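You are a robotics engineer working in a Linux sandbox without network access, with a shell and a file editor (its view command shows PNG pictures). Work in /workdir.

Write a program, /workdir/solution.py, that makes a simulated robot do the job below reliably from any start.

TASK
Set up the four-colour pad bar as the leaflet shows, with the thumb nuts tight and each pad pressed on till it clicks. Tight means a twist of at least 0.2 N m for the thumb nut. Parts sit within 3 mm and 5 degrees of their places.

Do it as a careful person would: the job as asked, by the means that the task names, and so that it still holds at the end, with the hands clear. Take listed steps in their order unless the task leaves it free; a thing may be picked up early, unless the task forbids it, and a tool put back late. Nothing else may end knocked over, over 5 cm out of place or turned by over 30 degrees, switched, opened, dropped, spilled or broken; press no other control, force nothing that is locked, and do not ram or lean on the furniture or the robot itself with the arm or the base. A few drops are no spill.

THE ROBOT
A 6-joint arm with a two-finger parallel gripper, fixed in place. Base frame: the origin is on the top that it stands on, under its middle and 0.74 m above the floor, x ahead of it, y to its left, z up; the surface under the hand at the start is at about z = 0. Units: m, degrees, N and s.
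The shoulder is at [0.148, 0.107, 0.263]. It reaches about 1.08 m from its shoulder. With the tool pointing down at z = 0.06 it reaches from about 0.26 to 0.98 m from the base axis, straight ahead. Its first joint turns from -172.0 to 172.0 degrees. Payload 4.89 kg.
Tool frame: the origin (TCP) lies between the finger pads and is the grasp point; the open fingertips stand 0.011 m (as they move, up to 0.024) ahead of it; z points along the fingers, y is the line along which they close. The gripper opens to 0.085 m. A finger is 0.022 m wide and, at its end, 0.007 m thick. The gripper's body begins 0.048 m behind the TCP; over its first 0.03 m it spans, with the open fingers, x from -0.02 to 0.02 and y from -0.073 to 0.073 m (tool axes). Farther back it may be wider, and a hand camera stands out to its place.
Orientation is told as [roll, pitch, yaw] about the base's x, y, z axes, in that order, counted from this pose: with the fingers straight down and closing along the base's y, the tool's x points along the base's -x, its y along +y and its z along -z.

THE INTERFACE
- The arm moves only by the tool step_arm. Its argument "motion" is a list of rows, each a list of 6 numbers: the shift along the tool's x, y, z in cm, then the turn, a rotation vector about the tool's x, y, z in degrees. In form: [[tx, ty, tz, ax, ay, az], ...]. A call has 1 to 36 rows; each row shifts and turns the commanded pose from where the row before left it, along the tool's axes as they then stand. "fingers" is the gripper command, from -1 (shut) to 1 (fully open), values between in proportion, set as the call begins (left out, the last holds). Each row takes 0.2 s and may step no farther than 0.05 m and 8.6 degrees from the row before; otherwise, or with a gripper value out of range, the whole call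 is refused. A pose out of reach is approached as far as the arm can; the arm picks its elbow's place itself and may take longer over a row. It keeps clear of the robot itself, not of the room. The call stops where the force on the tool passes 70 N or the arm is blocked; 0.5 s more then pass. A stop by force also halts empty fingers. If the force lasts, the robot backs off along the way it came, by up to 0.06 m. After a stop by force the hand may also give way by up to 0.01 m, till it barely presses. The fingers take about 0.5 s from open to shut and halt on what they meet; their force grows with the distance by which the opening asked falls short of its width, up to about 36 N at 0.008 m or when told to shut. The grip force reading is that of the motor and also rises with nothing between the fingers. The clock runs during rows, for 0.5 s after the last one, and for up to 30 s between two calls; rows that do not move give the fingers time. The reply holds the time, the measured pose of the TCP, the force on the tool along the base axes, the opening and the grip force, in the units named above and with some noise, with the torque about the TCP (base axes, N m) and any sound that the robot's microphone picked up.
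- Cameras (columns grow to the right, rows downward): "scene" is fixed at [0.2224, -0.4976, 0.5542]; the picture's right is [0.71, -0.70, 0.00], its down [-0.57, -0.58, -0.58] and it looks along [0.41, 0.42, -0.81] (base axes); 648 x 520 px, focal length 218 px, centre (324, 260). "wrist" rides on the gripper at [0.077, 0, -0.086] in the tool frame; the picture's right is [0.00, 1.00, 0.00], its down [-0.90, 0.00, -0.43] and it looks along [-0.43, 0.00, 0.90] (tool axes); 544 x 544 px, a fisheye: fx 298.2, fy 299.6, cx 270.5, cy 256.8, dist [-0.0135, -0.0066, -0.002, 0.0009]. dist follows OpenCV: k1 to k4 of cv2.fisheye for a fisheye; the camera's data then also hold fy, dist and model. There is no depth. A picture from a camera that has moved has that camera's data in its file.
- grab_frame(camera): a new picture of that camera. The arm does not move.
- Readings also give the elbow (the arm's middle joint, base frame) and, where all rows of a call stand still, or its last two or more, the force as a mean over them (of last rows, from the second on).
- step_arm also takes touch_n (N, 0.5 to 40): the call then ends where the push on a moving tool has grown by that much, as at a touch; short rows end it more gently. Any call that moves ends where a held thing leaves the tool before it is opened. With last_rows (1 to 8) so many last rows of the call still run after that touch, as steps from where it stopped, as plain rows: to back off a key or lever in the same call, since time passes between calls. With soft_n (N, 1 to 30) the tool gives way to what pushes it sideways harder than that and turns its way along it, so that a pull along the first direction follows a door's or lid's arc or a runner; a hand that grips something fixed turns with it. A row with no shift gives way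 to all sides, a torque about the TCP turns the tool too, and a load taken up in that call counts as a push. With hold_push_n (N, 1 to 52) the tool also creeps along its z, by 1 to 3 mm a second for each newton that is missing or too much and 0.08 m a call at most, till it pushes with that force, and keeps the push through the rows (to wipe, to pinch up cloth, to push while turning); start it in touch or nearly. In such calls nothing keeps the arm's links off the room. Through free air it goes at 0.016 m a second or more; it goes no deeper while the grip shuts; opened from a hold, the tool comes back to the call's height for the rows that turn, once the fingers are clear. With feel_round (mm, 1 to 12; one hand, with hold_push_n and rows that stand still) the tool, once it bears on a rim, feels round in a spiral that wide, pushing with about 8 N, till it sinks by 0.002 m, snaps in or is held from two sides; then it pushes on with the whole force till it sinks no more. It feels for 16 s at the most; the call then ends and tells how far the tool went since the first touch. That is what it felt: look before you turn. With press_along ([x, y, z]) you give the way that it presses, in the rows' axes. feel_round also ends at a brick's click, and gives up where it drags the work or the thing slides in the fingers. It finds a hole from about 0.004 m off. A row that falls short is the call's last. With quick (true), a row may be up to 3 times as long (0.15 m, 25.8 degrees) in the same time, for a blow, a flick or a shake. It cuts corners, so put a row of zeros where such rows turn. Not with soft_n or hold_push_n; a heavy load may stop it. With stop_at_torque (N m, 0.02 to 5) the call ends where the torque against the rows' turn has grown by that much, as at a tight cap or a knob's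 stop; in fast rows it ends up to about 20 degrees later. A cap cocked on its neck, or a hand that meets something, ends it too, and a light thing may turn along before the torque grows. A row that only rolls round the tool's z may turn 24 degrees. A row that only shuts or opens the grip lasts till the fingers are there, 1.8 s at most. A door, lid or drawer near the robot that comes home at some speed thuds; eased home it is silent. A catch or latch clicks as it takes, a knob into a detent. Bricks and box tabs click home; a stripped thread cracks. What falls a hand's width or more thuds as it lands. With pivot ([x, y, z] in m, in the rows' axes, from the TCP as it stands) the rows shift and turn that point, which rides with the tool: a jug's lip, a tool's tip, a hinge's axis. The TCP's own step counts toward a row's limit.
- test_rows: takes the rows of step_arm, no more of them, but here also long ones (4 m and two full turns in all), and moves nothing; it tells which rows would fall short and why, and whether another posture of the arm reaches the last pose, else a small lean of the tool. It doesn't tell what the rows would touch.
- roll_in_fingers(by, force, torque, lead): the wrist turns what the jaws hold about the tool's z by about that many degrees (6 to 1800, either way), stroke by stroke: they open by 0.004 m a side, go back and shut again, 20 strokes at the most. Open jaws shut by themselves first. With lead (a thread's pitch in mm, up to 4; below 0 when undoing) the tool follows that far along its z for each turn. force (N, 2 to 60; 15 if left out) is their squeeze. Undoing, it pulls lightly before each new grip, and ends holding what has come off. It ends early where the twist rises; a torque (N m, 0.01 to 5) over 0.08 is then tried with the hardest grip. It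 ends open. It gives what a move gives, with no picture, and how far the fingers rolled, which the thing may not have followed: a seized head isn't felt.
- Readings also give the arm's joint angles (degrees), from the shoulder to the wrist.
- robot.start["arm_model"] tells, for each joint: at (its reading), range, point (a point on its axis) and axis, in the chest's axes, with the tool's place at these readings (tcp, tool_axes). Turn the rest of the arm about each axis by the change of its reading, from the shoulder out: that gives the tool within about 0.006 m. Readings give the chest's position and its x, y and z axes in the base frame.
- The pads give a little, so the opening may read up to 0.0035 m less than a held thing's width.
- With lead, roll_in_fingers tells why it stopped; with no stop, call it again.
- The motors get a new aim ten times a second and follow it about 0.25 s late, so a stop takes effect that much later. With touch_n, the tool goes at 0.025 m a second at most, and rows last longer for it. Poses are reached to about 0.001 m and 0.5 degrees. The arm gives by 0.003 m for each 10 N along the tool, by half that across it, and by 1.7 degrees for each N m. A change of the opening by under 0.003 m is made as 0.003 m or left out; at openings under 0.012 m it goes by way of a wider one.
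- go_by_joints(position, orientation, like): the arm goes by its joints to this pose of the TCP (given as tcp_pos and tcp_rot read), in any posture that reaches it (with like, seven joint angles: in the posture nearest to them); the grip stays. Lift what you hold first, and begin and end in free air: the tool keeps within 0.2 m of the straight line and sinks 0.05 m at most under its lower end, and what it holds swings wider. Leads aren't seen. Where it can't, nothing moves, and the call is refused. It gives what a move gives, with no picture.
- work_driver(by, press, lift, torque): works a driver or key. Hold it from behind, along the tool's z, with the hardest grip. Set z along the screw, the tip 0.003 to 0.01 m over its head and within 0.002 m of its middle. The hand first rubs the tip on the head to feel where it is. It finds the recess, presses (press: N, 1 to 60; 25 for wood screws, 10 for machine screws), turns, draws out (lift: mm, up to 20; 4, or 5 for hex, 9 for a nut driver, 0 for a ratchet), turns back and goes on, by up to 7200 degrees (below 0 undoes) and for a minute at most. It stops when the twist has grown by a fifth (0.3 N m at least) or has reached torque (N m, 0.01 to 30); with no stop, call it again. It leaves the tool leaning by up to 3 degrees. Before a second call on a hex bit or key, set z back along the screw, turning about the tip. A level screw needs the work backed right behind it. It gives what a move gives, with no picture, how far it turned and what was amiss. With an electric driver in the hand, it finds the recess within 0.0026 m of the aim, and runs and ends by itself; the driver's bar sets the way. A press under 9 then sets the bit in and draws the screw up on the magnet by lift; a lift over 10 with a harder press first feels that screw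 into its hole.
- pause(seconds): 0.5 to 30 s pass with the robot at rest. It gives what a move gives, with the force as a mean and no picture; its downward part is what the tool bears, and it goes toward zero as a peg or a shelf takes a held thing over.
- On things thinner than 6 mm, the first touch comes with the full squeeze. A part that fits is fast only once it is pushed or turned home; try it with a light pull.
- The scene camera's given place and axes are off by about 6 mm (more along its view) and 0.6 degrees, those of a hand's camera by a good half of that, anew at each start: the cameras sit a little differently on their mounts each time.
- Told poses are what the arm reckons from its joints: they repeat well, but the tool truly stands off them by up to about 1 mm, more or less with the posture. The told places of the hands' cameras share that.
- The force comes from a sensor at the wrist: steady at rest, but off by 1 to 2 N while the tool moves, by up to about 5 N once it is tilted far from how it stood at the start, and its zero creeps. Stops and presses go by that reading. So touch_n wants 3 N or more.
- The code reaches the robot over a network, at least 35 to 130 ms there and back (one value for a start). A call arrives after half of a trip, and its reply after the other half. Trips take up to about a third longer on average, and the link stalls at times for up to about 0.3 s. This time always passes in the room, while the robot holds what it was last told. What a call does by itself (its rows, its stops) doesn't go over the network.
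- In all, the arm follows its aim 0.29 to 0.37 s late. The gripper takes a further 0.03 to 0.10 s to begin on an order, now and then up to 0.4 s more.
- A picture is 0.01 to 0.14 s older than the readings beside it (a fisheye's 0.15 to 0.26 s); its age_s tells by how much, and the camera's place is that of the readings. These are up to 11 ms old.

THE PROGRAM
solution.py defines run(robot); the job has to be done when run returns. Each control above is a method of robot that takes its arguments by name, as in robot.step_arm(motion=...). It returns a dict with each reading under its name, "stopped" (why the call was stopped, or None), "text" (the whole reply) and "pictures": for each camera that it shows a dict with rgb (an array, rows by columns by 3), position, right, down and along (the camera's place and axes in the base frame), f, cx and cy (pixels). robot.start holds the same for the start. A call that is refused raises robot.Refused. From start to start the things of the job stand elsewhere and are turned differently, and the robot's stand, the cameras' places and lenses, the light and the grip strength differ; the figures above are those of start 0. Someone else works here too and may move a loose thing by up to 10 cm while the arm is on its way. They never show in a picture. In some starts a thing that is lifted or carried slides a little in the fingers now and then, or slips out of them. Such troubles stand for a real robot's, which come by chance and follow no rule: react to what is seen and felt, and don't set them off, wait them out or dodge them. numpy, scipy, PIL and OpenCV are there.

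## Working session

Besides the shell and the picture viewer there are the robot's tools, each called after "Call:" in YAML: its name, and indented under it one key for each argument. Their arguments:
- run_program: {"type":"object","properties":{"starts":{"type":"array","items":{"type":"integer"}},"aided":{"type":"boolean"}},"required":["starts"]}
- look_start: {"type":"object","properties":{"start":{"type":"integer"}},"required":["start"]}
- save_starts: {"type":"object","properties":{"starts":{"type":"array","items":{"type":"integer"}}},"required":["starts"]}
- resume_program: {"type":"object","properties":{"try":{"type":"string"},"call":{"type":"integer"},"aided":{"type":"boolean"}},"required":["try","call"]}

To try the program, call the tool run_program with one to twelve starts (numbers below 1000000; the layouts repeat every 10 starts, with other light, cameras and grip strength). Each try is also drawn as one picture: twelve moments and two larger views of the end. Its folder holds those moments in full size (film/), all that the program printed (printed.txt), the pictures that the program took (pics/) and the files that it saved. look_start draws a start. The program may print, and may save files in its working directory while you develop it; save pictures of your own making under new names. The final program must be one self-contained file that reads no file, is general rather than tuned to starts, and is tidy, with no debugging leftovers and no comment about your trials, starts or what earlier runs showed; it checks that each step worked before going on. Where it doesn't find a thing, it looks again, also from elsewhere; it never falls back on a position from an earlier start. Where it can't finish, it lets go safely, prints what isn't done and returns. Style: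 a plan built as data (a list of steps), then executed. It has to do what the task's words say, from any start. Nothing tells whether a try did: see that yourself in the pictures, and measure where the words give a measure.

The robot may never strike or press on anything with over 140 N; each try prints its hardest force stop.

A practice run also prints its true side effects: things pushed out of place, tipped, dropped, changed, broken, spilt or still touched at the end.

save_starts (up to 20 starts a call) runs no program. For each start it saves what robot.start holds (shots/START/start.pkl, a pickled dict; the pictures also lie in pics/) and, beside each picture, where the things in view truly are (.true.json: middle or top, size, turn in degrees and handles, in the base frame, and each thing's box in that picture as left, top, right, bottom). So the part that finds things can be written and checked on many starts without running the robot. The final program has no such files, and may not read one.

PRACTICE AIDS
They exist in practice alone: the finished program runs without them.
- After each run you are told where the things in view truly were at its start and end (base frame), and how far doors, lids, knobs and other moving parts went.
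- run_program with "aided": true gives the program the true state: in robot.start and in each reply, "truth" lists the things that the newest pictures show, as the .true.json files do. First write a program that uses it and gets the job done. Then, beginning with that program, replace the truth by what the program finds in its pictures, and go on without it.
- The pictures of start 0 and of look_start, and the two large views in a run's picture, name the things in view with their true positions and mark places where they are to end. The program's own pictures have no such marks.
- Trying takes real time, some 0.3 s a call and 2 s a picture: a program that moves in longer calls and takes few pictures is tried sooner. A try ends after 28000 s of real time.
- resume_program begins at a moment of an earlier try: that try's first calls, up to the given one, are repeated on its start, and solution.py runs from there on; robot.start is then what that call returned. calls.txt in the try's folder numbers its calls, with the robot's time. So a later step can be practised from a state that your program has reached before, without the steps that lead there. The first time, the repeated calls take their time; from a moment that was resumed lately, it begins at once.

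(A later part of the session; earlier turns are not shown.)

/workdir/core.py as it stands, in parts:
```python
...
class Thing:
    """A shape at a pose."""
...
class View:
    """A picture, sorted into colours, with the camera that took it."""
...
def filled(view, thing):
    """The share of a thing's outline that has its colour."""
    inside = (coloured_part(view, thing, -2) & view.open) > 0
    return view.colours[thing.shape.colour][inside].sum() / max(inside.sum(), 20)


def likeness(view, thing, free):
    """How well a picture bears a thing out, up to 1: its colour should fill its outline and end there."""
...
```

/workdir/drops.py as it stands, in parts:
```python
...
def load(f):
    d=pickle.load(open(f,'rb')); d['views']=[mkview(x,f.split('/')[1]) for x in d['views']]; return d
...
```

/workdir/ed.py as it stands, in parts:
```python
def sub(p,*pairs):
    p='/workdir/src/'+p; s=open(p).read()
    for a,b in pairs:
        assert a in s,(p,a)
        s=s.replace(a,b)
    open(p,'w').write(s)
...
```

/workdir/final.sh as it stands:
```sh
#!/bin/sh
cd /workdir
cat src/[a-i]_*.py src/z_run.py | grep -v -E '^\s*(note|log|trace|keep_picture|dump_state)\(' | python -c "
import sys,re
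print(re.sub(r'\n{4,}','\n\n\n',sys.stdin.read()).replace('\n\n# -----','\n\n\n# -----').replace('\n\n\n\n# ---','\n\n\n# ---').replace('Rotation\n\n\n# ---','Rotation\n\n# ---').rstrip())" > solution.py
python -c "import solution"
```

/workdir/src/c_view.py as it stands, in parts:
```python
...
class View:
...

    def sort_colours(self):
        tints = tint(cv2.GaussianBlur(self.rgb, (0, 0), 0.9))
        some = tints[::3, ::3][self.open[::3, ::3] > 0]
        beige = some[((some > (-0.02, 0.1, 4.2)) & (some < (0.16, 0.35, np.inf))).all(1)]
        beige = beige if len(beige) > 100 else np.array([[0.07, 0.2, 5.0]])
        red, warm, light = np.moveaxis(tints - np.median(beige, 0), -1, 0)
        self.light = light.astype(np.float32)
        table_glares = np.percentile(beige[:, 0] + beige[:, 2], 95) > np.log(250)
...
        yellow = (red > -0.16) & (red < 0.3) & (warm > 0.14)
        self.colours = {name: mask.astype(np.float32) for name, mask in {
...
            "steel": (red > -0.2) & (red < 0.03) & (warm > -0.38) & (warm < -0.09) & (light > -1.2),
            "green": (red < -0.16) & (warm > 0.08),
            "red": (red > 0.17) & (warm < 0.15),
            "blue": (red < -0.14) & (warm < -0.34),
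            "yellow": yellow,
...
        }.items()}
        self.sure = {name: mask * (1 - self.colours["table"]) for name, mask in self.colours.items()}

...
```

```bash
cd /workdir; for r in runs/033*; do [ -f $r/log.txt ] || continue; echo "== $r $(grep -m1 "\['" $r/log.txt | tr -cd ',' | wc -c) lefts $(grep -c left $r/log.txt)"; grep "SETBACK\|DRAG\|any way up\|gone" $r/log.txt | cut -c1-130; done; grep "==\|SETBACK\|RELOC" runs/033_start63/log.txt | cut -c1-120
```

```text
== runs/033_start53 15 lefts 25
  . DRAG red spacer [-0.04 -0.26  0.01] [ 0.18 -0.05  0.  ] tilt 125.0
  . DRAG holder [ 0.63 -0.78  0.  ] [-0.06  0.1   0.  ] tilt 155.0
== runs/033_start60 0 lefts 0
== runs/033_start61 15 lefts 22
  . DRAG holder [ 1.03 -0.23  0.  ] [-0.14  0.04  0.  ] tilt 155.0
== runs/033_start62 15 lefts 21
  . SETBACK stopped in row 13: the held thing left the tool; the commanded pose is now the measured one
  . any way up blue spacer [ 356.27 -150.54    5.37] 0.126 1.988
== runs/033_start63 15 lefts 53
  . DRAG red spacer [-0.04 -0.26  0.01] [ 0.18 -0.05  0.  ] tilt 125.0
  . SETBACK the yellow spacer does not lie as it was thought to
  . any way up yellow spacer [  83.3  -502.97    7.87] 0.372 1.931
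  . DRAG holder [ 0.63 -0.78  0.  ] [-0.06  0.1   0.  ] tilt 155.0
  . SETBACK stopped in row 16: the held thing left the tool; the commanded pose is now the measured one
  . any way up nut [ 258.52 -463.12    9.19] 176.206 1.815
  . SETBACK stopped in row 5: the held thing left the tool; the commanded pose is now the measured one
  . any way up nut [ 157.91 -339.51   11.46] 89.368 1.827
  . any way up nut [ 297.66 -541.46    9.43] 173.335 1.932
  . any way up nut [ 298.95 -561.96   11.87] 90.194 1.949
  . SETBACK stopped in row 6: the held thing left the tool; the commanded pose is now the measured one
  . any way up yellow pad [ 417.41 -822.5    24.15] 0.381 1.927
== runs/033_start64 0 lefts 0
== runs/033_start65 15 lefts 22
  . SETBACK stopped in row 3: the held thing left the tool; the commanded pose is now the measured one
  . any way up blue spacer [ 73.57 251.01   6.06] 0.202 1.986
== runs/033_start66 15 lefts 18
== runs/033_start67 0 lefts 0
== runs/033_start68 15 lefts 18
  . DRAG yellow spacer [ 0.67 -0.74  0.01] [-0.05  0.1   0.  ] tilt 165.0
== runs/033_start69 15 lefts 16
  . SETBACK the green pad does not lie as it was thought to
  . any way up green pad [ 537.04 -630.63   19.86] 94.843 1.912
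== runs/033_start73 0 lefts 0
  . == green spacer green 93.0
  . == red spacer red 132.6
  . == blue spacer blue 232.6
  . == yellow spacer yellow 264.4
  . SETBACK the yellow spacer does not lie as it was thought to
  . == holder green 371.1
  . == holder red 423.8
  . == holder blue 458.4
  . == holder yellow 489.3
  . == nut green 548.3
  . SETBACK stopped in row 16: the held thing left the tool; the commanded pose is now the measured one
  . == nut red 888.3
  . SETBACK stopped in row 5: the held thing left the tool; the commanded pose is now the measured one
  . RELOCATE nut [ 0.26 -0.46  0.01] lean 176.206 to 176.206 tilt 176.206 0.047
  . RELOCATE nut [ 0.3  -0.54  0.01] lean 173.335 to 100.0 tilt 145.0 1.648
  . RELOCATE nut [ 0.3  -0.56  0.01] lean 90.194 to 14.0 tilt 166.0 1.919
  . == nut blue 1436.1
  . RELOCATE nut [ 0.01 -0.39  0.01] lean 0.0 to 0.0 tilt 160.0 2.046
  . == nut yellow 1767.2
  . RELOCATE nut [ 0.16 -0.34  0.01] lean 89.368 to 14.0 tilt 166.0 2.087
  . == green pad green 1999.5
  . RELOCATE green pad [ 0.21 -0.51  0.02] lean 97.0 to 14.0 tilt 124.0 2.575
  . == red pad red 2076.3
  . == blue pad blue 2126.9
  . RELOCATE blue pad [ 0.39 -0.34  0.03] lean 0.0 to 0.0 tilt 170.0 1.164
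  . == yellow pad yellow 2250.4
  . SETBACK stopped in row 6: the held thing left the tool; the commanded pose is now the measured one
```

```bash
cd /workdir; for f in runs/02[6-9]*/log.txt runs/03*/log.txt; do grep -A9 "RELOCATE.*pad.*lean 9" $f | awk -v r=${f:5:12} '/RELOCATE/{if(l)print r,l,s; l=$0; s="ok"} /SETBACK|any way/{s=s" / "$0} END{if(l)print r,l,s}' | sed 's/  \. //g; s/RELOCATE //' | cut -c1-210; done | awk '{print}' | sort -t'o' -k1 | grep -v " to 14.0 .* ok$" | head -40; echo; cat runs/02[6-9]*/log.txt runs/03*/log.txt | grep "RELOCATE.*pad.*lean 9" | awk '{for(i=1;i<=NF;i++) if($i=="to") print $(i+1)}' | sort | uniq -c
```

```text
026_start9/l green pad [ 0.56 -0.68  0.02] lean 97.0 to 45.0 tilt 166.0 5.374 ok / SETBACK the green pad does not lie as it was thought to / any way up green pad [ 498.86 -633.13   27.97] 0.552 1.904
027_start39/ green pad [ 0.55 -0.69  0.02] lean 97.0 to 45.0 tilt 166.0 5.437 ok / SETBACK the green pad does not lie as it was thought to / any way up green pad [ 496.73 -636.04   27.42] 0.311 1.906
031_start59/ green pad [ 0.56 -0.68  0.02] lean 97.0 to 45.0 tilt 173.0 5.132 ok / SETBACK the green pad does not lie as it was thought to / any way up green pad [ 539.99 -635.09   19.82] 96.149 1.9
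033_start69/ green pad [ 0.56 -0.68  0.02] lean 97.0 to 45.0 tilt 173.0 5.133 ok / SETBACK the green pad does not lie as it was thought to / any way up green pad [ 537.04 -630.63   19.86] 94.843 1.912

     29 14.0
      4 45.0
```

```bash
cd /workdir; export OMP_NUM_THREADS=1 OPENBLAS_NUM_THREADS=1; python - <<'EOF'
from ed import *
sub('c_view.py',
('''    def sort_colours(self):
''','''    def sort_colours(self):
        """For each colour, the pixels that may have it and those that surely do, not being table in a glare."""
'''))
EOF
./final.sh; awk 'length>120' solution.py; sed -n '/^def tint/,/^def sample/p;/def sort_colours/,/@property/p' solution.py; ./build.sh; timeout 300 python w9.py "[26]" 2>&1 | tail -5
```

```text
def tint(rgb):
    """Red against green and green against blue, which shade leaves alone, and the brightness."""
    logs = np.log(rgb + 6.0) + 0.08 * np.clip((rgb - 250) / 5, 0, 1)  # what reads as the limit is brighter still
    return np.stack([logs[..., 0] - logs[..., 1], logs[..., 1] - logs[..., 2], logs[..., 1]], -1)


def sample(image, pixels):
    def sort_colours(self):
        """For each colour, the pixels that may have it and those that surely do, not being table in a glare."""
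        tints = tint(cv2.GaussianBlur(self.rgb, (0, 0), 0.9))
        some = tints[::3, ::3][self.open[::3, ::3] > 0]
        beige = some[((some > (-0.02, 0.1, 4.2)) & (some < (0.16, 0.35, np.inf))).all(1)]
        beige = beige if len(beige) > 100 else np.array([[0.07, 0.2, 5.0]])
        red, warm, light = np.moveaxis(tints - np.median(beige, 0), -1, 0)
        self.light = light.astype(np.float32)
        table_glares = np.percentile(beige[:, 0] + beige[:, 2], 95) > np.log(250)
        washed_out = table_glares & (tints[..., 0] + tints[..., 2] > np.log(255)) & (red < 0.1)
        yellow = (red > -0.16) & (red < 0.3) & (warm > 0.14)
        self.colours = {name: mask.astype(np.float32) for name, mask in {
            "table": ((abs(red) < 0.06) | washed_out) & (warm > -0.09) & (warm < 0.12) & (light > -1.3),
            "steel": (red > -0.2) & (red < 0.03) & (warm > -0.38) & (warm < -0.09) & (light > -1.2),
            "green": (red < -0.16) & (warm > 0.08),
            "red": (red > 0.17) & (warm < 0.15),
            "blue": (red < -0.14) & (warm < -0.34),
            "yellow": yellow,
            "brass": yellow | (tints[..., 2] > np.log(250)) & (red < 0.09) & (light > 0.05),  # it glares white
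        }.items()}
        self.sure = {name: mask * (1 - self.colours["table"]) for name, mask in self.colours.items()}

    @property
26 ok 8 [] 7
```

```bash
cd /workdir; export OMP_NUM_THREADS=1 OPENBLAS_NUM_THREADS=1; cp core.py core_mid.py; python - <<'EOF'
from ed import *
sub('c_view.py',('(some > (-0.02, 0.1, 4.2)) & (some < (0.16, 0.35, np.inf))','(some > (-0.08, 0.1, 4.2)) & (some < (0.22, 0.35, np.inf))'))
EOF
./build.sh; cat > w23.py <<'EOF'
import sys,glob,pickle,numpy as np,importlib,json
c=importlib.import_module(sys.argv[1]); by={s.name:s for s in c.KIT}
for run,gain in (('027_start26',(1,1,1)),('027_start26',(1.04,.98,.95)),('031_start54',(1,1,1)),('031_start54',(.95,1,1.04)),('027_start25',(.97,.97,1.02)),('026_start3',(.8,.8,.8))):
    meta=json.load(open(f'runs/{run}/pics/000_wrist.json')); out=[]
    for f in sorted(glob.glob(f'runs/{run}/k*.pkl')):
        kind=f.split('_')[-1][:-4]
        if kind not in ('look','set'): continue
        d,things=pickle.load(open(f,'rb'))
        v=c.View({**meta,'rgb':np.clip(d['rgb']*gain,0,255)},c.CAMERA_MOUNT); v.pose,v.tool,v.open=d['pose'],d['tool'],d['open']; v.sort_colours()
        t=c.Thing(by[things[0][0]],things[0][1])
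        out.append((kind,things[0][0],c.likeness(v,t,v.open) if kind=='look' else c.filled(v,t)))
    print(sys.argv[1],run,gain,[(k,[(n,round(float(x),2)) for x,n in sorted((x,n) for kk,n,x in out if kk==k)[:3]]) for k in ('look','set')],flush=True)
EOF
(python w23.py core_mid > a1.txt 2>&1 & python w23.py core > a2.txt 2>&1; wait); cat a1.txt a2.txt
```

```text
core_mid 027_start26 (1, 1, 1) [('look', [('holder', 0.95), ('blue pad', 0.97), ('holder', 0.97)]), ('set', [('red spacer', 0.98), ('blue spacer', 0.98), ('green spacer', 0.98)])]
core_mid 027_start26 (1.04, 0.98, 0.95) [('look', [('nut', -0.07), ('nut', -0.03), ('holder', 0.0)]), ('set', [('holder', 0.0), ('holder', 0.0), ('holder', 0.0)])]
core_mid 031_start54 (1, 1, 1) [('look', [('holder', 0.04), ('holder', 0.97), ('holder', 0.98)]), ('set', [('red spacer', 0.98), ('blue spacer', 0.98), ('yellow spacer', 0.98)])]
core_mid 031_start54 (0.95, 1, 1.04) [('look', [('holder', -0.36), ('holder', -0.17), ('holder', -0.0)]), ('set', [('holder', 0.01), ('holder', 0.02), ('holder', 0.02)])]
core_mid 027_start25 (0.97, 0.97, 1.02) [('look', [('holder', 0.97), ('holder', 0.97), ('holder', 0.99)]), ('set', [('red spacer', 0.98), ('blue spacer', 0.98), ('yellow spacer', 0.98)])]
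core_mid 026_start3 (0.8, 0.8, 0.8) [('look', [('yellow spacer', 0.81), ('holder', 0.97), ('holder', 0.98)]), ('set', [('red spacer', 0.98), ('blue spacer', 0.98), ('yellow spacer', 0.98)])]
core 027_start26 (1, 1, 1) [('look', [('holder', 0.96), ('blue pad', 0.97), ('holder', 0.97)]), ('set', [('red spacer', 0.98), ('blue spacer', 0.98), ('green spacer', 0.98)])]
core 027_start26 (1.04, 0.98, 0.95) [('look', [('holder', 0.97), ('holder', 0.97), ('blue pad', 0.98)]), ('set', [('red spacer', 0.98), ('blue spacer', 0.98), ('green spacer', 0.98)])]
core 031_start54 (1, 1, 1) [('look', [('holder', 0.04), ('holder', 0.97), ('holder', 0.98)]), ('set', [('red spacer', 0.98), ('blue spacer', 0.98), ('yellow spacer', 0.98)])]
core 031_start54 (0.95, 1, 1.04) [('look', [('holder', 0.04), ('holder', 0.97), ('holder', 0.98)]), ('set', [('red spacer', 0.98), ('blue spacer', 0.98), ('yellow spacer', 0.98)])]
core 027_start25 (0.97, 0.97, 1.02) [('look', [('holder', 0.97), ('holder', 0.97), ('holder', 0.99)]), ('set', [('red spacer', 0.98), ('blue spacer', 0.98), ('yellow spacer', 0.98)])]
core 026_start3 (0.8, 0.8, 0.8) [('look', [('yellow spacer', 0.81), ('holder', 0.97), ('holder', 0.98)]), ('set', [('red spacer', 0.98), ('blue spacer', 0.98), ('yellow spacer', 0.98)])]
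```

```bash
cd /workdir && ls && cat build.sh final.sh && wc -l src/*.py && ls runs | tail -20
```

```text
R.pkl
a1.txt
a2.txt
b1.py
b2.py
b3.py
b4.py
b5.py
bars.pkl
bars2.pkl
build.sh
cal.pkl
core.py
core_mid.py
core_old.py
core_syn.py
data.py
drops.py
dv.py
e1.py
e2.py
e3.py
ed.py
final.sh
geo.py
harness.py
lg.sh
lib0.py
mk.py
montage.py
pics
pr.sh
replay.py
runs
shots
sol_015.py
solution.py
src
src_before_wash
src_before_wrap
st.py
start0
stray.py
syn
syn_a.txt
syn_b.txt
syn_c.txt
t1.py
t2.py
t3.py
t4.py
t5.py
t6.py
t7.py
t8.py
t9.py
u1.py
u2.py
u3.py
u4.py
v
w1.py
w10.py
w11.py
w12.py
w13.py
w14.py
w15.py
w16.py
w17.py
w18.py
w19.py
w2.py
w20.py
w21.py
w22.py
w23.py
w3.py
w4.py
w5.py
w6.py
w7.py
w8.py
w9.py
x1.py
x2.py
#!/bin/sh
cd /workdir; cat src/[a-y]_*.py > core.py; cat core.py ${1:-src/z_run.py} > solution.py
#!/bin/sh
cd /workdir
cat src/[a-i]_*.py src/z_run.py | grep -v -E '^\s*(note|log|trace|keep_picture|dump_state)\(' | python -c "
import sys,re
print(re.sub(r'\n{4,}','\n\n\n',sys.stdin.read()).replace('\n\n# -----','\n\n\n# -----').replace('\n\n\n\n# ---','\n\n\n# ---').replace('Rotation\n\n\n# ---','Rotation\n\n# ---').rstrip())" > solution.py
python -c "import solution"
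   92 src/a_geometry.py
  136 src/b_shapes.py
  133 src/c_view.py
  138 src/d_fit.py
  243 src/e_find.py
  193 src/f_arm.py
  237 src/g_bench.py
  392 src/h_handle.py
  164 src/i_mount.py
   35 src/x_debug.py
   59 src/z_run.py
 1822 total
031_start53
031_start54
031_start55
031_start56
031_start57
031_start58
031_start59
032_start53
033_start53
033_start60
033_start61
033_start62
033_start63
033_start64
033_start65
033_start66
033_start67
033_start68
033_start69
033_start73
```

```bash
cd /workdir && export OMP_NUM_THREADS=1 OPENBLAS_NUM_THREADS=1 && ./build.sh && time python w9.py "[26,40]" 2>&1 | tail -30
```

```text
26 ok 8 [] 8
40 ok 5 [] 7
real	0m16.249s
user	0m15.267s
sys	0m0.114s
```

```bash
cd /workdir && ./final.sh && wc solution.py && awk 'length>120' solution.py | wc -l && sed -n 1,520p solution.py
```

```text
 1758 10670 87608 solution.py
0
"""Sets up the four-colour pad bar: spacers, holders, thumb nuts and pads, in the leaflet's order.

Units are metres, degrees and newtons. Poses are 4 x 4 matrices in the base frame.
"""
import re
from collections import namedtuple
from functools import cached_property, lru_cache
from itertools import chain, cycle, islice, product

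import cv2
import numpy as np
from scipy.ndimage import map_coordinates, uniform_filter
from scipy.spatial import ConvexHull
from scipy.spatial.transform import Rotation

# ---------------------------------------------------------------- poses

UP = np.array([0.0, 0.0, 1.0])
inv = np.linalg.inv
norm = np.linalg.norm


def shift(x=0.0, y=0.0, z=0.0):
    pose = np.eye(4)
    pose[:3, 3] = x, y, z
    return pose


def turn(x=0.0, y=0.0, z=0.0):
    """The turn by a rotation vector."""
    pose = np.eye(4)
    pose[:3, :3] = Rotation.from_rotvec([x, y, z], degrees=True).as_matrix()
    return pose


def apply(pose, points):
    return np.asarray(points, float) @ pose[:3, :3].T + pose[:3, 3]


def apply_each(poses, points):
    return points @ poses[:, :3, :3].transpose(0, 2, 1) + poses[:, None, :3, 3]


def lowest(pose, points):
    return apply(pose, points)[:, 2].min()


def placed(pose, position):
    """The same orientation at another position."""
    pose = pose.copy()
    pose[:3, 3] = position
    return pose


def frame_at(position, y, z):
    """A frame with its y along one direction and its z as nearly as may be along another."""
    x = np.cross(y, z)
    pose = shift(*position)
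    pose[:3, :3] = np.array([axis / norm(axis) for axis in (x, y, np.cross(x, y))]).T
    return pose


def turn_between(a, b):
    """The rotation vector from a to b, in a's axes."""
    return Rotation.from_matrix(a[:3, :3].T @ b[:3, :3]).as_rotvec(degrees=True)


def differ(a, b, distance=0.003, angle=1.0):
    return norm((a - b)[:3, 3]) > distance or norm(turn_between(a, b)) > angle


def heading(vector):
    return np.degrees(np.arctan2(vector[1], vector[0]))


def toward(angle):
    return np.array([np.cos(np.radians(angle)), np.sin(np.radians(angle)), 0.0])


def wrap(angle):
    return (angle + 180) % 360 - 180


def apart(a, b):
    """The level distance between two points."""
    return norm(np.asarray(a)[:2] - np.asarray(b)[:2])


def lean(pose):
    """The angle between a part's own z and the vertical."""
    return np.degrees(np.arccos(np.clip(pose[2, 2], -1, 1)))


# ---------------------------------------------------------------- the things of the job

COLOURS = ("green", "red", "blue", "yellow")  # the leaflet's order, from the left with the studs in front
SPACER_HEIGHT = {"green": 0.008, "red": 0.020, "blue": 0.012, "yellow": 0.016}
PLATE_LENGTH, PLATE_WIDTH, HOLDER_HEIGHT = 0.093, 0.042, 0.010
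STUD_X, PIN_X, PEG_X = 0.0325, 0.0085, -0.0235  # along a plate, from its middle
PEG_HEIGHT, NUT_HEIGHT, NUT_COLLAR = 0.008, 0.013, 0.003
NUT_WIDTH, PAD_RADIUS, PAD_FOOT = 0.026, 0.022, 0.012
BAR_TOP, BAR_FLANGE, STATION_PITCH = 0.024, 0.006, 0.082
STUD_OVER_HOLDER, PIN_OVER_SPACER = 0.015, 0.007
THREAD_MM = 1.25
PAD_PROFILE = {  # (radius, height) of the silicone
    "green": ((0.0216, 0.012), (0.0203, 0.0312), (0.0099, 0.0502), (0.002, 0.056)),
    "red": ((0.0215, 0.012), (0.0202, 0.026), (0.0181, 0.0365), (0.003, 0.044)),
    "blue": ((0.0215, 0.012), (0.0205, 0.028), (0.0132, 0.045), (0.003, 0.052)),
    "yellow": ((0.0215, 0.012), (0.0205, 0.0262), (0.0157, 0.0406), (0.002, 0.048)),
}


def box(length, width, low, high, x=0.0, y=0.0):
    return np.array([[x + i * length / 2, y + j * width / 2, z]
                     for z in (low, high) for i, j in ((1, 1), (-1, 1), (-1, -1), (1, -1))])


def ring(radius, z, x=0.0, y=0.0, n=32):
    angles = np.arange(n) * 2 * np.pi / n
    return np.stack([x + radius * np.cos(angles), y + radius * np.sin(angles), np.full(n, z)], 1)


def lathe(profile, x=0.0, y=0.0, n=32):
    return np.vstack([ring(radius, z, x, y, n) for radius, z in profile])


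def rod(radius, low, high, x=0.0, y=0.0, n=32):
    return lathe(((radius, low), (radius, high)), x, y, n)


def surface(solid, spacing):
    """Points along the edges and across the faces of a convex solid."""
    pairs = {tuple(sorted(pair)) for a, b, c in ConvexHull(solid).simplices for pair in ((a, b), (b, c), (a, c))}
    return np.vstack([np.linspace(solid[a], solid[b], int(norm(solid[a] - solid[b]) / spacing) + 2) for a, b in pairs])


class Shape:
    """A thing in its own frame, whose origin lies under its middle.

    solids are convex, and the first has the thing's colour. outlines pairs the solids whose outline a picture
    shows with their colours. rims are the edges of upward faces and holes the rims of holes, both anticlockwise.
    """

    def __init__(self, kind, solids, colour="steel", outlines=None, rims=(), holes=()):
        self.kind, self.solids, self.colour, self.rims, self.holes = kind, solids, colour, rims, holes
        self.body, self.corners = solids[0], np.vstack(solids)
        self.outlines = [(self.body, colour)] if outlines is None else outlines
        self.planes = [np.unique(ConvexHull(solid).equations.round(9), axis=0) for solid in solids]
        self.height = self.body[:, 2].max()
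        self.width = NUT_WIDTH if kind == "nut" else np.ptp(self.corners[:, 1])
        self.middle = np.array([0, 0, self.height / 2])
        self.radius = norm(self.corners - self.middle, axis=1).max()
        self.is_plate = kind in ("spacer", "holder")
        self.name = f"{colour} {kind}" if kind in ("spacer", "pad") else kind

    @cached_property
    def skin(self):
        return np.vstack([surface(solid, 0.008) for solid in self.solids]) if self.is_plate else self.corners


def plate(kind, colour, height, *extras):
    body = box(PLATE_LENGTH, PLATE_WIDTH, 0, height)
    holes = [ring(0.0043, height, STUD_X), ring(0.0033, height, PIN_X)]
    return Shape(kind, [body, *extras], colour, rims=[body[4:]], holes=holes)


def pad(colour):
    silicone, foot = lathe(PAD_PROFILE[colour], n=24), rod(PAD_RADIUS, 0, PAD_FOOT)
    return Shape("pad", [silicone, foot], colour, [(silicone, colour), (foot, "metal")])


def station_frame(colour):
    """Where a station's spacer lies, in the bar's frame (x to the right, y to the back)."""
    return shift((COLOURS.index(colour) - 1.5) * STATION_PITCH, 0, BAR_TOP) @ turn(z=-90)


def uprights(colour):
    """A station's stud and pin, in the station's frame."""
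    height = SPACER_HEIGHT[colour]
    return [rod(0.004, 0, height + HOLDER_HEIGHT + STUD_OVER_HOLDER, STUD_X, n=24),
            rod(0.003, 0, height + PIN_OVER_SPACER, PIN_X, n=24)]


BAR_BLOCKS = [box(0.370, 0.109, 0, BAR_FLANGE), box(0.322, 0.093, BAR_FLANGE, BAR_TOP)]
BAR_UPRIGHTS = [apply(station_frame(colour), solid) for colour in COLOURS for solid in uprights(colour)]
BAR = Shape("bar", BAR_BLOCKS + BAR_UPRIGHTS, outlines=[], rims=[block[4:] for block in BAR_BLOCKS])
BAR_TIPS = np.array([solid[solid[:, 2] == solid[:, 2].max()].mean(0) for solid in BAR_UPRIGHTS])
STUDS = Shape("studs", BAR_BLOCKS, outlines=[(solid, "upright") for solid in BAR_UPRIGHTS])
SPACERS = {colour: plate("spacer", colour, height) for colour, height in SPACER_HEIGHT.items()}
HOLDER = plate("holder", "steel", HOLDER_HEIGHT, rod(0.006, HOLDER_HEIGHT, HOLDER_HEIGHT + PEG_HEIGHT, PEG_X, n=12))
NUT = Shape("nut", [rod(0.0124, NUT_COLLAR, NUT_HEIGHT), rod(0.008, 0, NUT_COLLAR, n=12)], "brass",
            rims=[ring(0.0122, NUT_HEIGHT)], holes=[ring(0.0042, NUT_HEIGHT)])
PADS = {colour: pad(colour) for colour in COLOURS}
KIT = {**dict.fromkeys([*SPACERS.values(), *PADS.values()], 1), NUT: 4, HOLDER: 4}
LEAFLET_FACE = apply(turn(x=-28), box(0.42, 0.002, 0, 0.32))
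LEAFLET = Shape("leaflet", [np.vstack([LEAFLET_FACE, LEAFLET_FACE[4:] * [1, 1, 0]])])
WALL = Shape("wall", [box(2.4, 0.4, 0, 1.2, y=0.58)])  # in the bar's frame; nothing of the job lies that far back
PEDESTAL = Shape("pedestal", [box(0.42, 0.34, 0, 0.07, -0.1, -0.04), rod(0.085, 0, 0.35, 0.06, n=12)])


class Thing:
    """A shape at a pose."""

    def __init__(self, shape, pose):
        self.shape, self.pose = shape, pose

    @property
    def middle(self):
        return apply(self.pose, self.shape.middle)

    @property
    def corners(self):
        return apply(self.pose, self.shape.corners)

    @property
    def stands(self):
        """Whether it rests on the table the right way up."""
        return lean(self.pose) < 4 and abs(self.pose[2, 3]) < 0.002

    def upright(self):
        """The thing as it would stand on the table here."""
        return Thing(self.shape, shift(*self.pose[:2, 3]) @ turn(z=heading(self.pose[:, 0])))

    def distance(self, points, far=0.05):
        """A lower bound of the distance of the nearest point from the thing, below zero inside it."""
        local = apply(inv(self.pose), points)
        local = local[norm(local - self.shape.middle, axis=1) < self.shape.radius + far]
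        return min((local @ p[:, :3].T + p[:, 3]).max(1).min(initial=far) for p in self.shape.planes)


# ---------------------------------------------------------------- pictures

CAMERA_MOUNT = shift(0.077, 0, -0.086) @ turn(y=-25.52) @ turn(z=90)  # as told, in the tool frame
LENS_RADIUS = 315  # pixels; the fisheye is dark farther out


def tip_reach(gap):
    """How far the fingertips stand ahead of the TCP."""
    return np.interp(gap, (0, 0.026, 0.042, 0.05, 0.06, 0.085), (0.0242, 0.024, 0.0225, 0.0213, 0.019, 0.0112))


def hand_solids(gap):
    """The fingers, their links and the palm as convex solids in the tool frame."""
    tip, inner = tip_reach(gap), gap / 2

    def section(half, near, far, z):
        return [[x, y, z] for x in (-half, half) for y in (near, far)]

    finger = (section(0.011, inner, inner + 0.007, tip) + section(0.011, inner, inner + 0.012, tip - 0.006)
              + section(0.011, inner, inner + 0.014, tip - 0.02))
    root = finger[8:] + section(0.014, inner, inner + 0.017, tip - 0.038)
    link = root[4:] + section(0.014, inner, inner + 0.032, tip - 0.048) + section(0.02, 0.01, 0.069, -0.075)
    solids = [np.array(solid) * [1, side, 1] for solid in (finger, root, link) for side in (-1, 1)]
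    return solids + [box(0.075, 0.085, -0.085, -0.064)]


def tint(rgb):
    """Red against green and green against blue, which shade leaves alone, and the brightness."""
    logs = np.log(rgb + 6.0) + 0.08 * np.clip((rgb - 250) / 5, 0, 1)  # what reads as the limit is brighter still
    return np.stack([logs[..., 0] - logs[..., 1], logs[..., 1] - logs[..., 2], logs[..., 1]], -1)


def sample(image, pixels):
    pixels = pixels.astype(np.float32)
    flat = pixels.reshape(len(pixels), -1, 2)
    values = cv2.remap(image, flat[..., 0], flat[..., 1], cv2.INTER_LINEAR)
    return values.reshape(pixels.shape[:-1] + image.shape[2:])


class View:
    """A picture, sorted into colours, with the camera that took it."""

    def __init__(self, picture, mount=None, gap=0.085):
        self.rgb = picture["rgb"].astype(np.float32)
        self.focal = np.array([picture["f"], picture.get("fy", picture["f"])])
        self.centre = np.array([picture["cx"], picture["cy"]])
        self.dist = picture.get("dist")
        axes = np.array([picture["right"], picture["down"], picture["along"]]).T
        self.pose = shift(*picture["position"])
        self.pose[:3, :3] = Rotation.from_matrix(axes).as_matrix()
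        self.open = np.full(self.rgb.shape[:2], mount is None, np.uint8)
        if mount is not None:
            self.tool = self.pose @ inv(CAMERA_MOUNT)
            self.pose = self.tool @ mount
            cv2.circle(self.open, tuple(int(c) for c in self.centre), LENS_RADIUS, 1, -1)
            for solid in hand_solids(gap):
                self.open &= 1 - self.mask(apply(self.tool, solid), 3)
        self.sort_colours()

    def sort_colours(self):
        """For each colour, the pixels that may have it and those that surely do, not being table in a glare."""
        tints = tint(cv2.GaussianBlur(self.rgb, (0, 0), 0.9))
        some = tints[::3, ::3][self.open[::3, ::3] > 0]
        beige = some[((some > (-0.08, 0.1, 4.2)) & (some < (0.22, 0.35, np.inf))).all(1)]
        beige = beige if len(beige) > 100 else np.array([[0.07, 0.2, 5.0]])
        red, warm, light = np.moveaxis(tints - np.median(beige, 0), -1, 0)
        self.light = light.astype(np.float32)
        table_glares = np.percentile(beige[:, 0] + beige[:, 2], 95) > np.log(250)
        washed_out = table_glares & (tints[..., 0] + tints[..., 2] > np.log(255)) & (red < 0.1)
        yellow = (red > -0.16) & (red < 0.3) & (warm > 0.14)
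        self.colours = {name: mask.astype(np.float32) for name, mask in {
            "table": ((abs(red) < 0.06) | washed_out) & (warm > -0.09) & (warm < 0.12) & (light > -1.3),
            "steel": (red > -0.2) & (red < 0.03) & (warm > -0.38) & (warm < -0.09) & (light > -1.2),
            "green": (red < -0.16) & (warm > 0.08),
            "red": (red > 0.17) & (warm < 0.15),
            "blue": (red < -0.14) & (warm < -0.34),
            "yellow": yellow,
            "brass": yellow | (tints[..., 2] > np.log(250)) & (red < 0.09) & (light > 0.05),  # it glares white
        }.items()}
        self.sure = {name: mask * (1 - self.colours["table"]) for name, mask in self.colours.items()}

    @property
    def eye(self):
        return self.pose[:3, 3]

    def project(self, points, pose=None):
        pose = self.pose if pose is None else pose
        local = (np.asarray(points) - pose[:3, 3]) @ pose[:3, :3]
        if self.dist is None:
            return self.centre + self.focal * local[..., :2] / np.maximum(local[..., 2:], 1e-3)
        off_axis = norm(local[..., :2], axis=-1, keepdims=True) + 1e-12
        angle = np.minimum(np.arctan2(off_axis, local[..., 2:]), 1.5)
        bent = angle * np.polyval([*self.dist[::-1], 1], angle ** 2)
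        return self.centre + self.focal * local[..., :2] * bent / off_axis

    def silhouette(self, solid):
        """The corners of a convex solid's outline, anticlockwise as seen."""
        rays = solid - self.eye
        along = rays.mean(0)
        across = np.cross(along, [0.31, 0.95, 0.02])
        axes = np.array([across, np.cross(across, along) / norm(along)])
        flat = rays @ axes.T / np.maximum(rays @ along, 1e-6)[:, None]
        return solid[cv2.convexHull((1000 * flat).astype(np.float32), returnPoints=False)[:, 0]]

    def mask(self, solid, grow=0):
        """The pixels that a convex solid covers."""
        outline = np.round(8 * self.project(along_loop(self.silhouette(solid), 0.008)[0])).astype(np.int32)
        mask = cv2.fillPoly(np.zeros(self.rgb.shape[:2], np.uint8), [outline], 1, shift=3)
        if grow:
            cv2.polylines(mask, [outline], True, int(grow > 0), 2 * abs(grow), shift=3)
        return mask

    def without(self, things):
        """The pixels that neither the hand nor these things cover."""
        free = self.open.copy()
        for thing in things:
            for solid in thing.shape.solids:
                free &= 1 - self.mask(apply(thing.pose, solid), 1)
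        return free


def along_loop(corners, spacing):
    """Points along a closed polygon and its direction at each."""
    sides = np.roll(corners, -1, 0) - corners
    lengths = norm(sides, axis=1) + 1e-12
    ends = np.cumsum(lengths)
    count = int(np.clip(ends[-1] / spacing, 16, 240))
    at = (np.arange(count) + 0.5) * ends[-1] / count
    side = np.searchsorted(ends, at)
    ways = sides[side] / lengths[side, None]
    return corners[side] + ways * (at - ends[side] + lengths[side])[:, None], ways


# ---------------------------------------------------------------- fitting a shape to pictures

ON_TABLE = (0.01, 0.01, 0, 0, 0, 10)  # how free a pose is along and about x, y and z
Edges = namedtuple("Edges", "points normals pixels weights")
FAR_REACH = 8  # pixels; beyond it only an edge between two colours can be told from others


def model_edges(view, thing):
    """Points on the edges that a camera sees of a thing, in its frame: (points, directions, inner colour, weight)."""
    shape, to_own = thing.shape, inv(thing.pose)
    eye = apply(to_own, view.eye)
    spacing = max(3 * norm(eye) / view.focal[0], 0.0008)
    groups = []
    for solid, colour in shape.outlines:
        corners = apply(to_own, view.silhouette(apply(thing.pose, solid)))
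        points, ways = along_loop(corners, spacing / 2 if colour == "upright" else spacing)
        keep = np.ones(len(points), bool)
        if colour == "upright":
            keep = points[:, 2] < solid[:, 2].max() - 0.004
        elif shape.kind == "holder":  # its sides mirror the table
            keep = points[:, 2] > shape.height - 1e-5
        groups.append((points[keep], ways[keep], colour, 0.5 if colour == "metal" else 1.0))
    for rim in shape.rims:
        points, ways = along_loop(rim, spacing)
        side_shows = np.sum(np.cross(ways, UP) * (eye - points), 1) > 0
        if eye[2] > rim[0, 2]:
            groups.append((points[side_shows], ways[side_shows], None, 0.5))
            if not shape.outlines:
                groups.append((points[~side_shows], ways[~side_shows], None, 1.0))
    groups += [(*along_loop(hole, spacing / 2), None, 1.0) for hole in shape.holes if eye[2] > hole[0, 2]]
    return [group for group in groups if len(group[0])]


def hidden(eye, points, things):
    """Which points some things hide from the eye."""
    result = np.zeros(len(points), bool)
    for thing in things:
        own_eye, own_points = (apply(inv(thing.pose), p) for p in (eye, points))
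        for planes in thing.shape.planes:
            start = own_points @ planes[:, :3].T + planes[:, 3] + 0.0002
            rate = (own_eye - own_points) @ planes[:, :3].T + 1e-12
            crossing = -start / rate
            enters = np.where(rate < 0, crossing, 0).max(1)
            result |= np.maximum(enters, 0) < np.where(rate > 0, crossing, 1).min(1)
    return result


def match_edges(view, thing, reach, others):
    """Looks across each model edge that is in sight, up to reach pixels either way, for the edge in the picture."""
    found = [(np.zeros((0, 3)), np.zeros((0, 2)), np.zeros((0, 2)), np.zeros(0))]
    offsets = np.arange(-2 * reach - 4, 2 * reach + 5) / 2
    for points, ways, colour, weight in model_edges(view, thing):
        if reach > FAR_REACH and colour not in view.colours:
            continue
        pixels = view.project(apply(thing.pose, points))
        tangents = view.project(apply(thing.pose, points + 1e-4 * ways)) - pixels
        tangents /= norm(tangents, axis=1, keepdims=True) + 1e-12
        normals = tangents[:, ::-1] * [-1, 1]
        lines = pixels[:, None] + normals[:, None] * offsets[:, None]
        profile = sum(sample(view.rgb, lines + tangents[:, None] * step) for step in (-1, 0, 1)) / 3
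        slope = norm(profile[:, 6:-2] - profile[:, 2:-6], axis=2) / 2
        score = slope * np.exp(-0.5 * (offsets[4:-4] / reach) ** 2)
        if colour in view.colours:
            inside, outside = sample(view.colours[colour], lines), sample(view.sure[colour], lines)
            on_steel = (colour == "steel" and reach < FAR_REACH) & (inside.min(1, keepdims=True) > 0.5)
            score *= 0.1 + 0.5 * on_steel + np.clip(inside[:, :-8] - outside[:, 8:], 0, 1)
        elif colour:  # bright steel is full of reflections, so the edge is the one with even ground outside it
            light = sample(view.light, lines)
            score *= np.exp(-4 * abs(light[:, 8:] - np.median(light[:, -4:], axis=1, keepdims=True)))
        peaks = np.pad((slope[:, 1:-1] >= slope[:, :-2]) & (slope[:, 1:-1] > slope[:, 2:]), ((0, 0), (1, 1)))
        best = np.clip(np.argmax(score * peaks, 1), 1, slope.shape[1] - 2)
        rows = np.arange(len(points))
        before, at, after = (slope[rows, best + k] for k in (-1, 0, 1))
        offset = offsets[4 + best] + 0.25 * (before - after) / np.minimum(before - 2 * at + after, -1e-6)
        strength = np.clip((score * peaks)[rows, best] / 12, 0, 1)
        weights = weight * strength * (strength > 0.15)
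        shown = (sample(view.open, lines).min(1) > 0) & ~hidden(view.eye, apply(thing.pose, points), [thing, *others])
        matches = pixels + normals * np.clip(offset, -reach, reach)[:, None]
        found.append([column[shown] for column in (points, normals, matches, weights)])
    return Edges(*(np.concatenate(column) for column in zip(*found)))


def nudge(pose, change, axes=np.eye(4)):
    """A pose shifted and turned about its own origin, along and about the given axes."""
    frame = placed(axes, pose[:3, 3])
    return frame @ shift(*change[:3]) @ turn(*change[3:]) @ inv(frame) @ pose


def fit_all(views, things, freedom=ON_TABLE, reaches=(6, 3, 2), axes=np.eye(4), others=(), mount_freedom=(0,) * 6):
    """Moves things, and if allowed the camera on its mount, till the models' edges lie on those seen.

    Returns the moved things and for each the share of its edge points that found their edge.
    """
    things = [Thing(thing.shape, thing.pose) for thing in things]
    scale = np.concatenate([*[freedom] * len(things), mount_freedom])
    total = np.zeros(len(scale))

    def levers(points, pull, frame):
        return np.hstack([pull @ frame[:3, :3], np.radians(np.cross(points - frame[:3, 3], pull)) @ frame[:3, :3]])

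    for reach in reaches:
        matches = [(view, k, match_edges(view, thing, reach, others))
                   for view in views for k, thing in enumerate(things)]
        for _ in range(4):
            normal, gradient, hits = np.eye(len(scale)), -total, [[] for _ in things]
            for view, k, edges in matches:
                points = apply(things[k].pose, edges.points)
                across = np.sum(edges.normals * (view.project(points + 1e-5 * np.eye(4, 3)[:, None]) - edges.pixels), 2)
                miss, pull = across[3], (across[:3] - across[3]).T / 1e-5
                rows = np.zeros((len(miss), len(scale)))
                rows[:, 6 * k:6 * k + 6] = levers(points, pull, placed(axes, things[k].pose[:3, 3]))
                rows[:, -6:] = -levers(points, pull, view.pose)
                rows *= scale
                weighted = rows.T * edges.weights / (1 + (4 * miss / reach) ** 2)
                normal, gradient = normal + weighted @ rows, gradient - weighted @ miss
                hits[k].extend((abs(miss) < 1) & (edges.weights > 0))
            step = np.linalg.solve(normal, gradient)
            total += step
            *changes, camera = (step * scale).reshape(-1, 6)
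            for thing, change in zip(things, changes):
                thing.pose = nudge(thing.pose, change, axes)
            for view in views:
                view.pose = nudge(view.pose, camera, view.pose)
    return things, [np.sum(h) / max(len(h), 12) for h in hits]


def fit(views, thing, reaches=None, **options):
    """Fits one thing; unless told otherwise, it may lie about a centimetre off."""
    widest = 0.011 * views[0].focal[0] / norm(thing.middle - views[0].eye)
    reaches = reaches or [*np.geomspace(widest, 2, 4).round().astype(int), 2]
    things, support = fit_all(views, [thing], reaches=reaches, **options)
    return things[0], support[0]


def best_fit(fits):
    return max(fits, key=lambda pair: pair[1])


# ---------------------------------------------------------------- finding things in pictures

LYING_LEAN, LYING_AXIS = 97.0, 0.0233  # a pad on its side: its lean and the height of its foot's middle


def grid(middle, half, cell, z=0.0):
    steps = np.arange(-half, half, cell)
    return np.stack([*np.meshgrid(middle[0] + steps, middle[1] + steps), np.full((len(steps),) * 2, z)], -1)


def stencil(length, width, angle, cell, border):
    """Weights that reward a filled rectangle (a disc, if there is no length) in empty surroundings."""
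    half = int((np.hypot(length, width) / 2 + border) / cell) + 2
    x, y = np.meshgrid(*[np.arange(-half, half + 1) * cell] * 2)
    c, s, _ = toward(angle)
    if length:
        outside = np.maximum(abs(c * x + s * y) - length / 2, abs(c * y - s * x) - width / 2)
    else:
        outside = np.hypot(x, y) - width / 2
```

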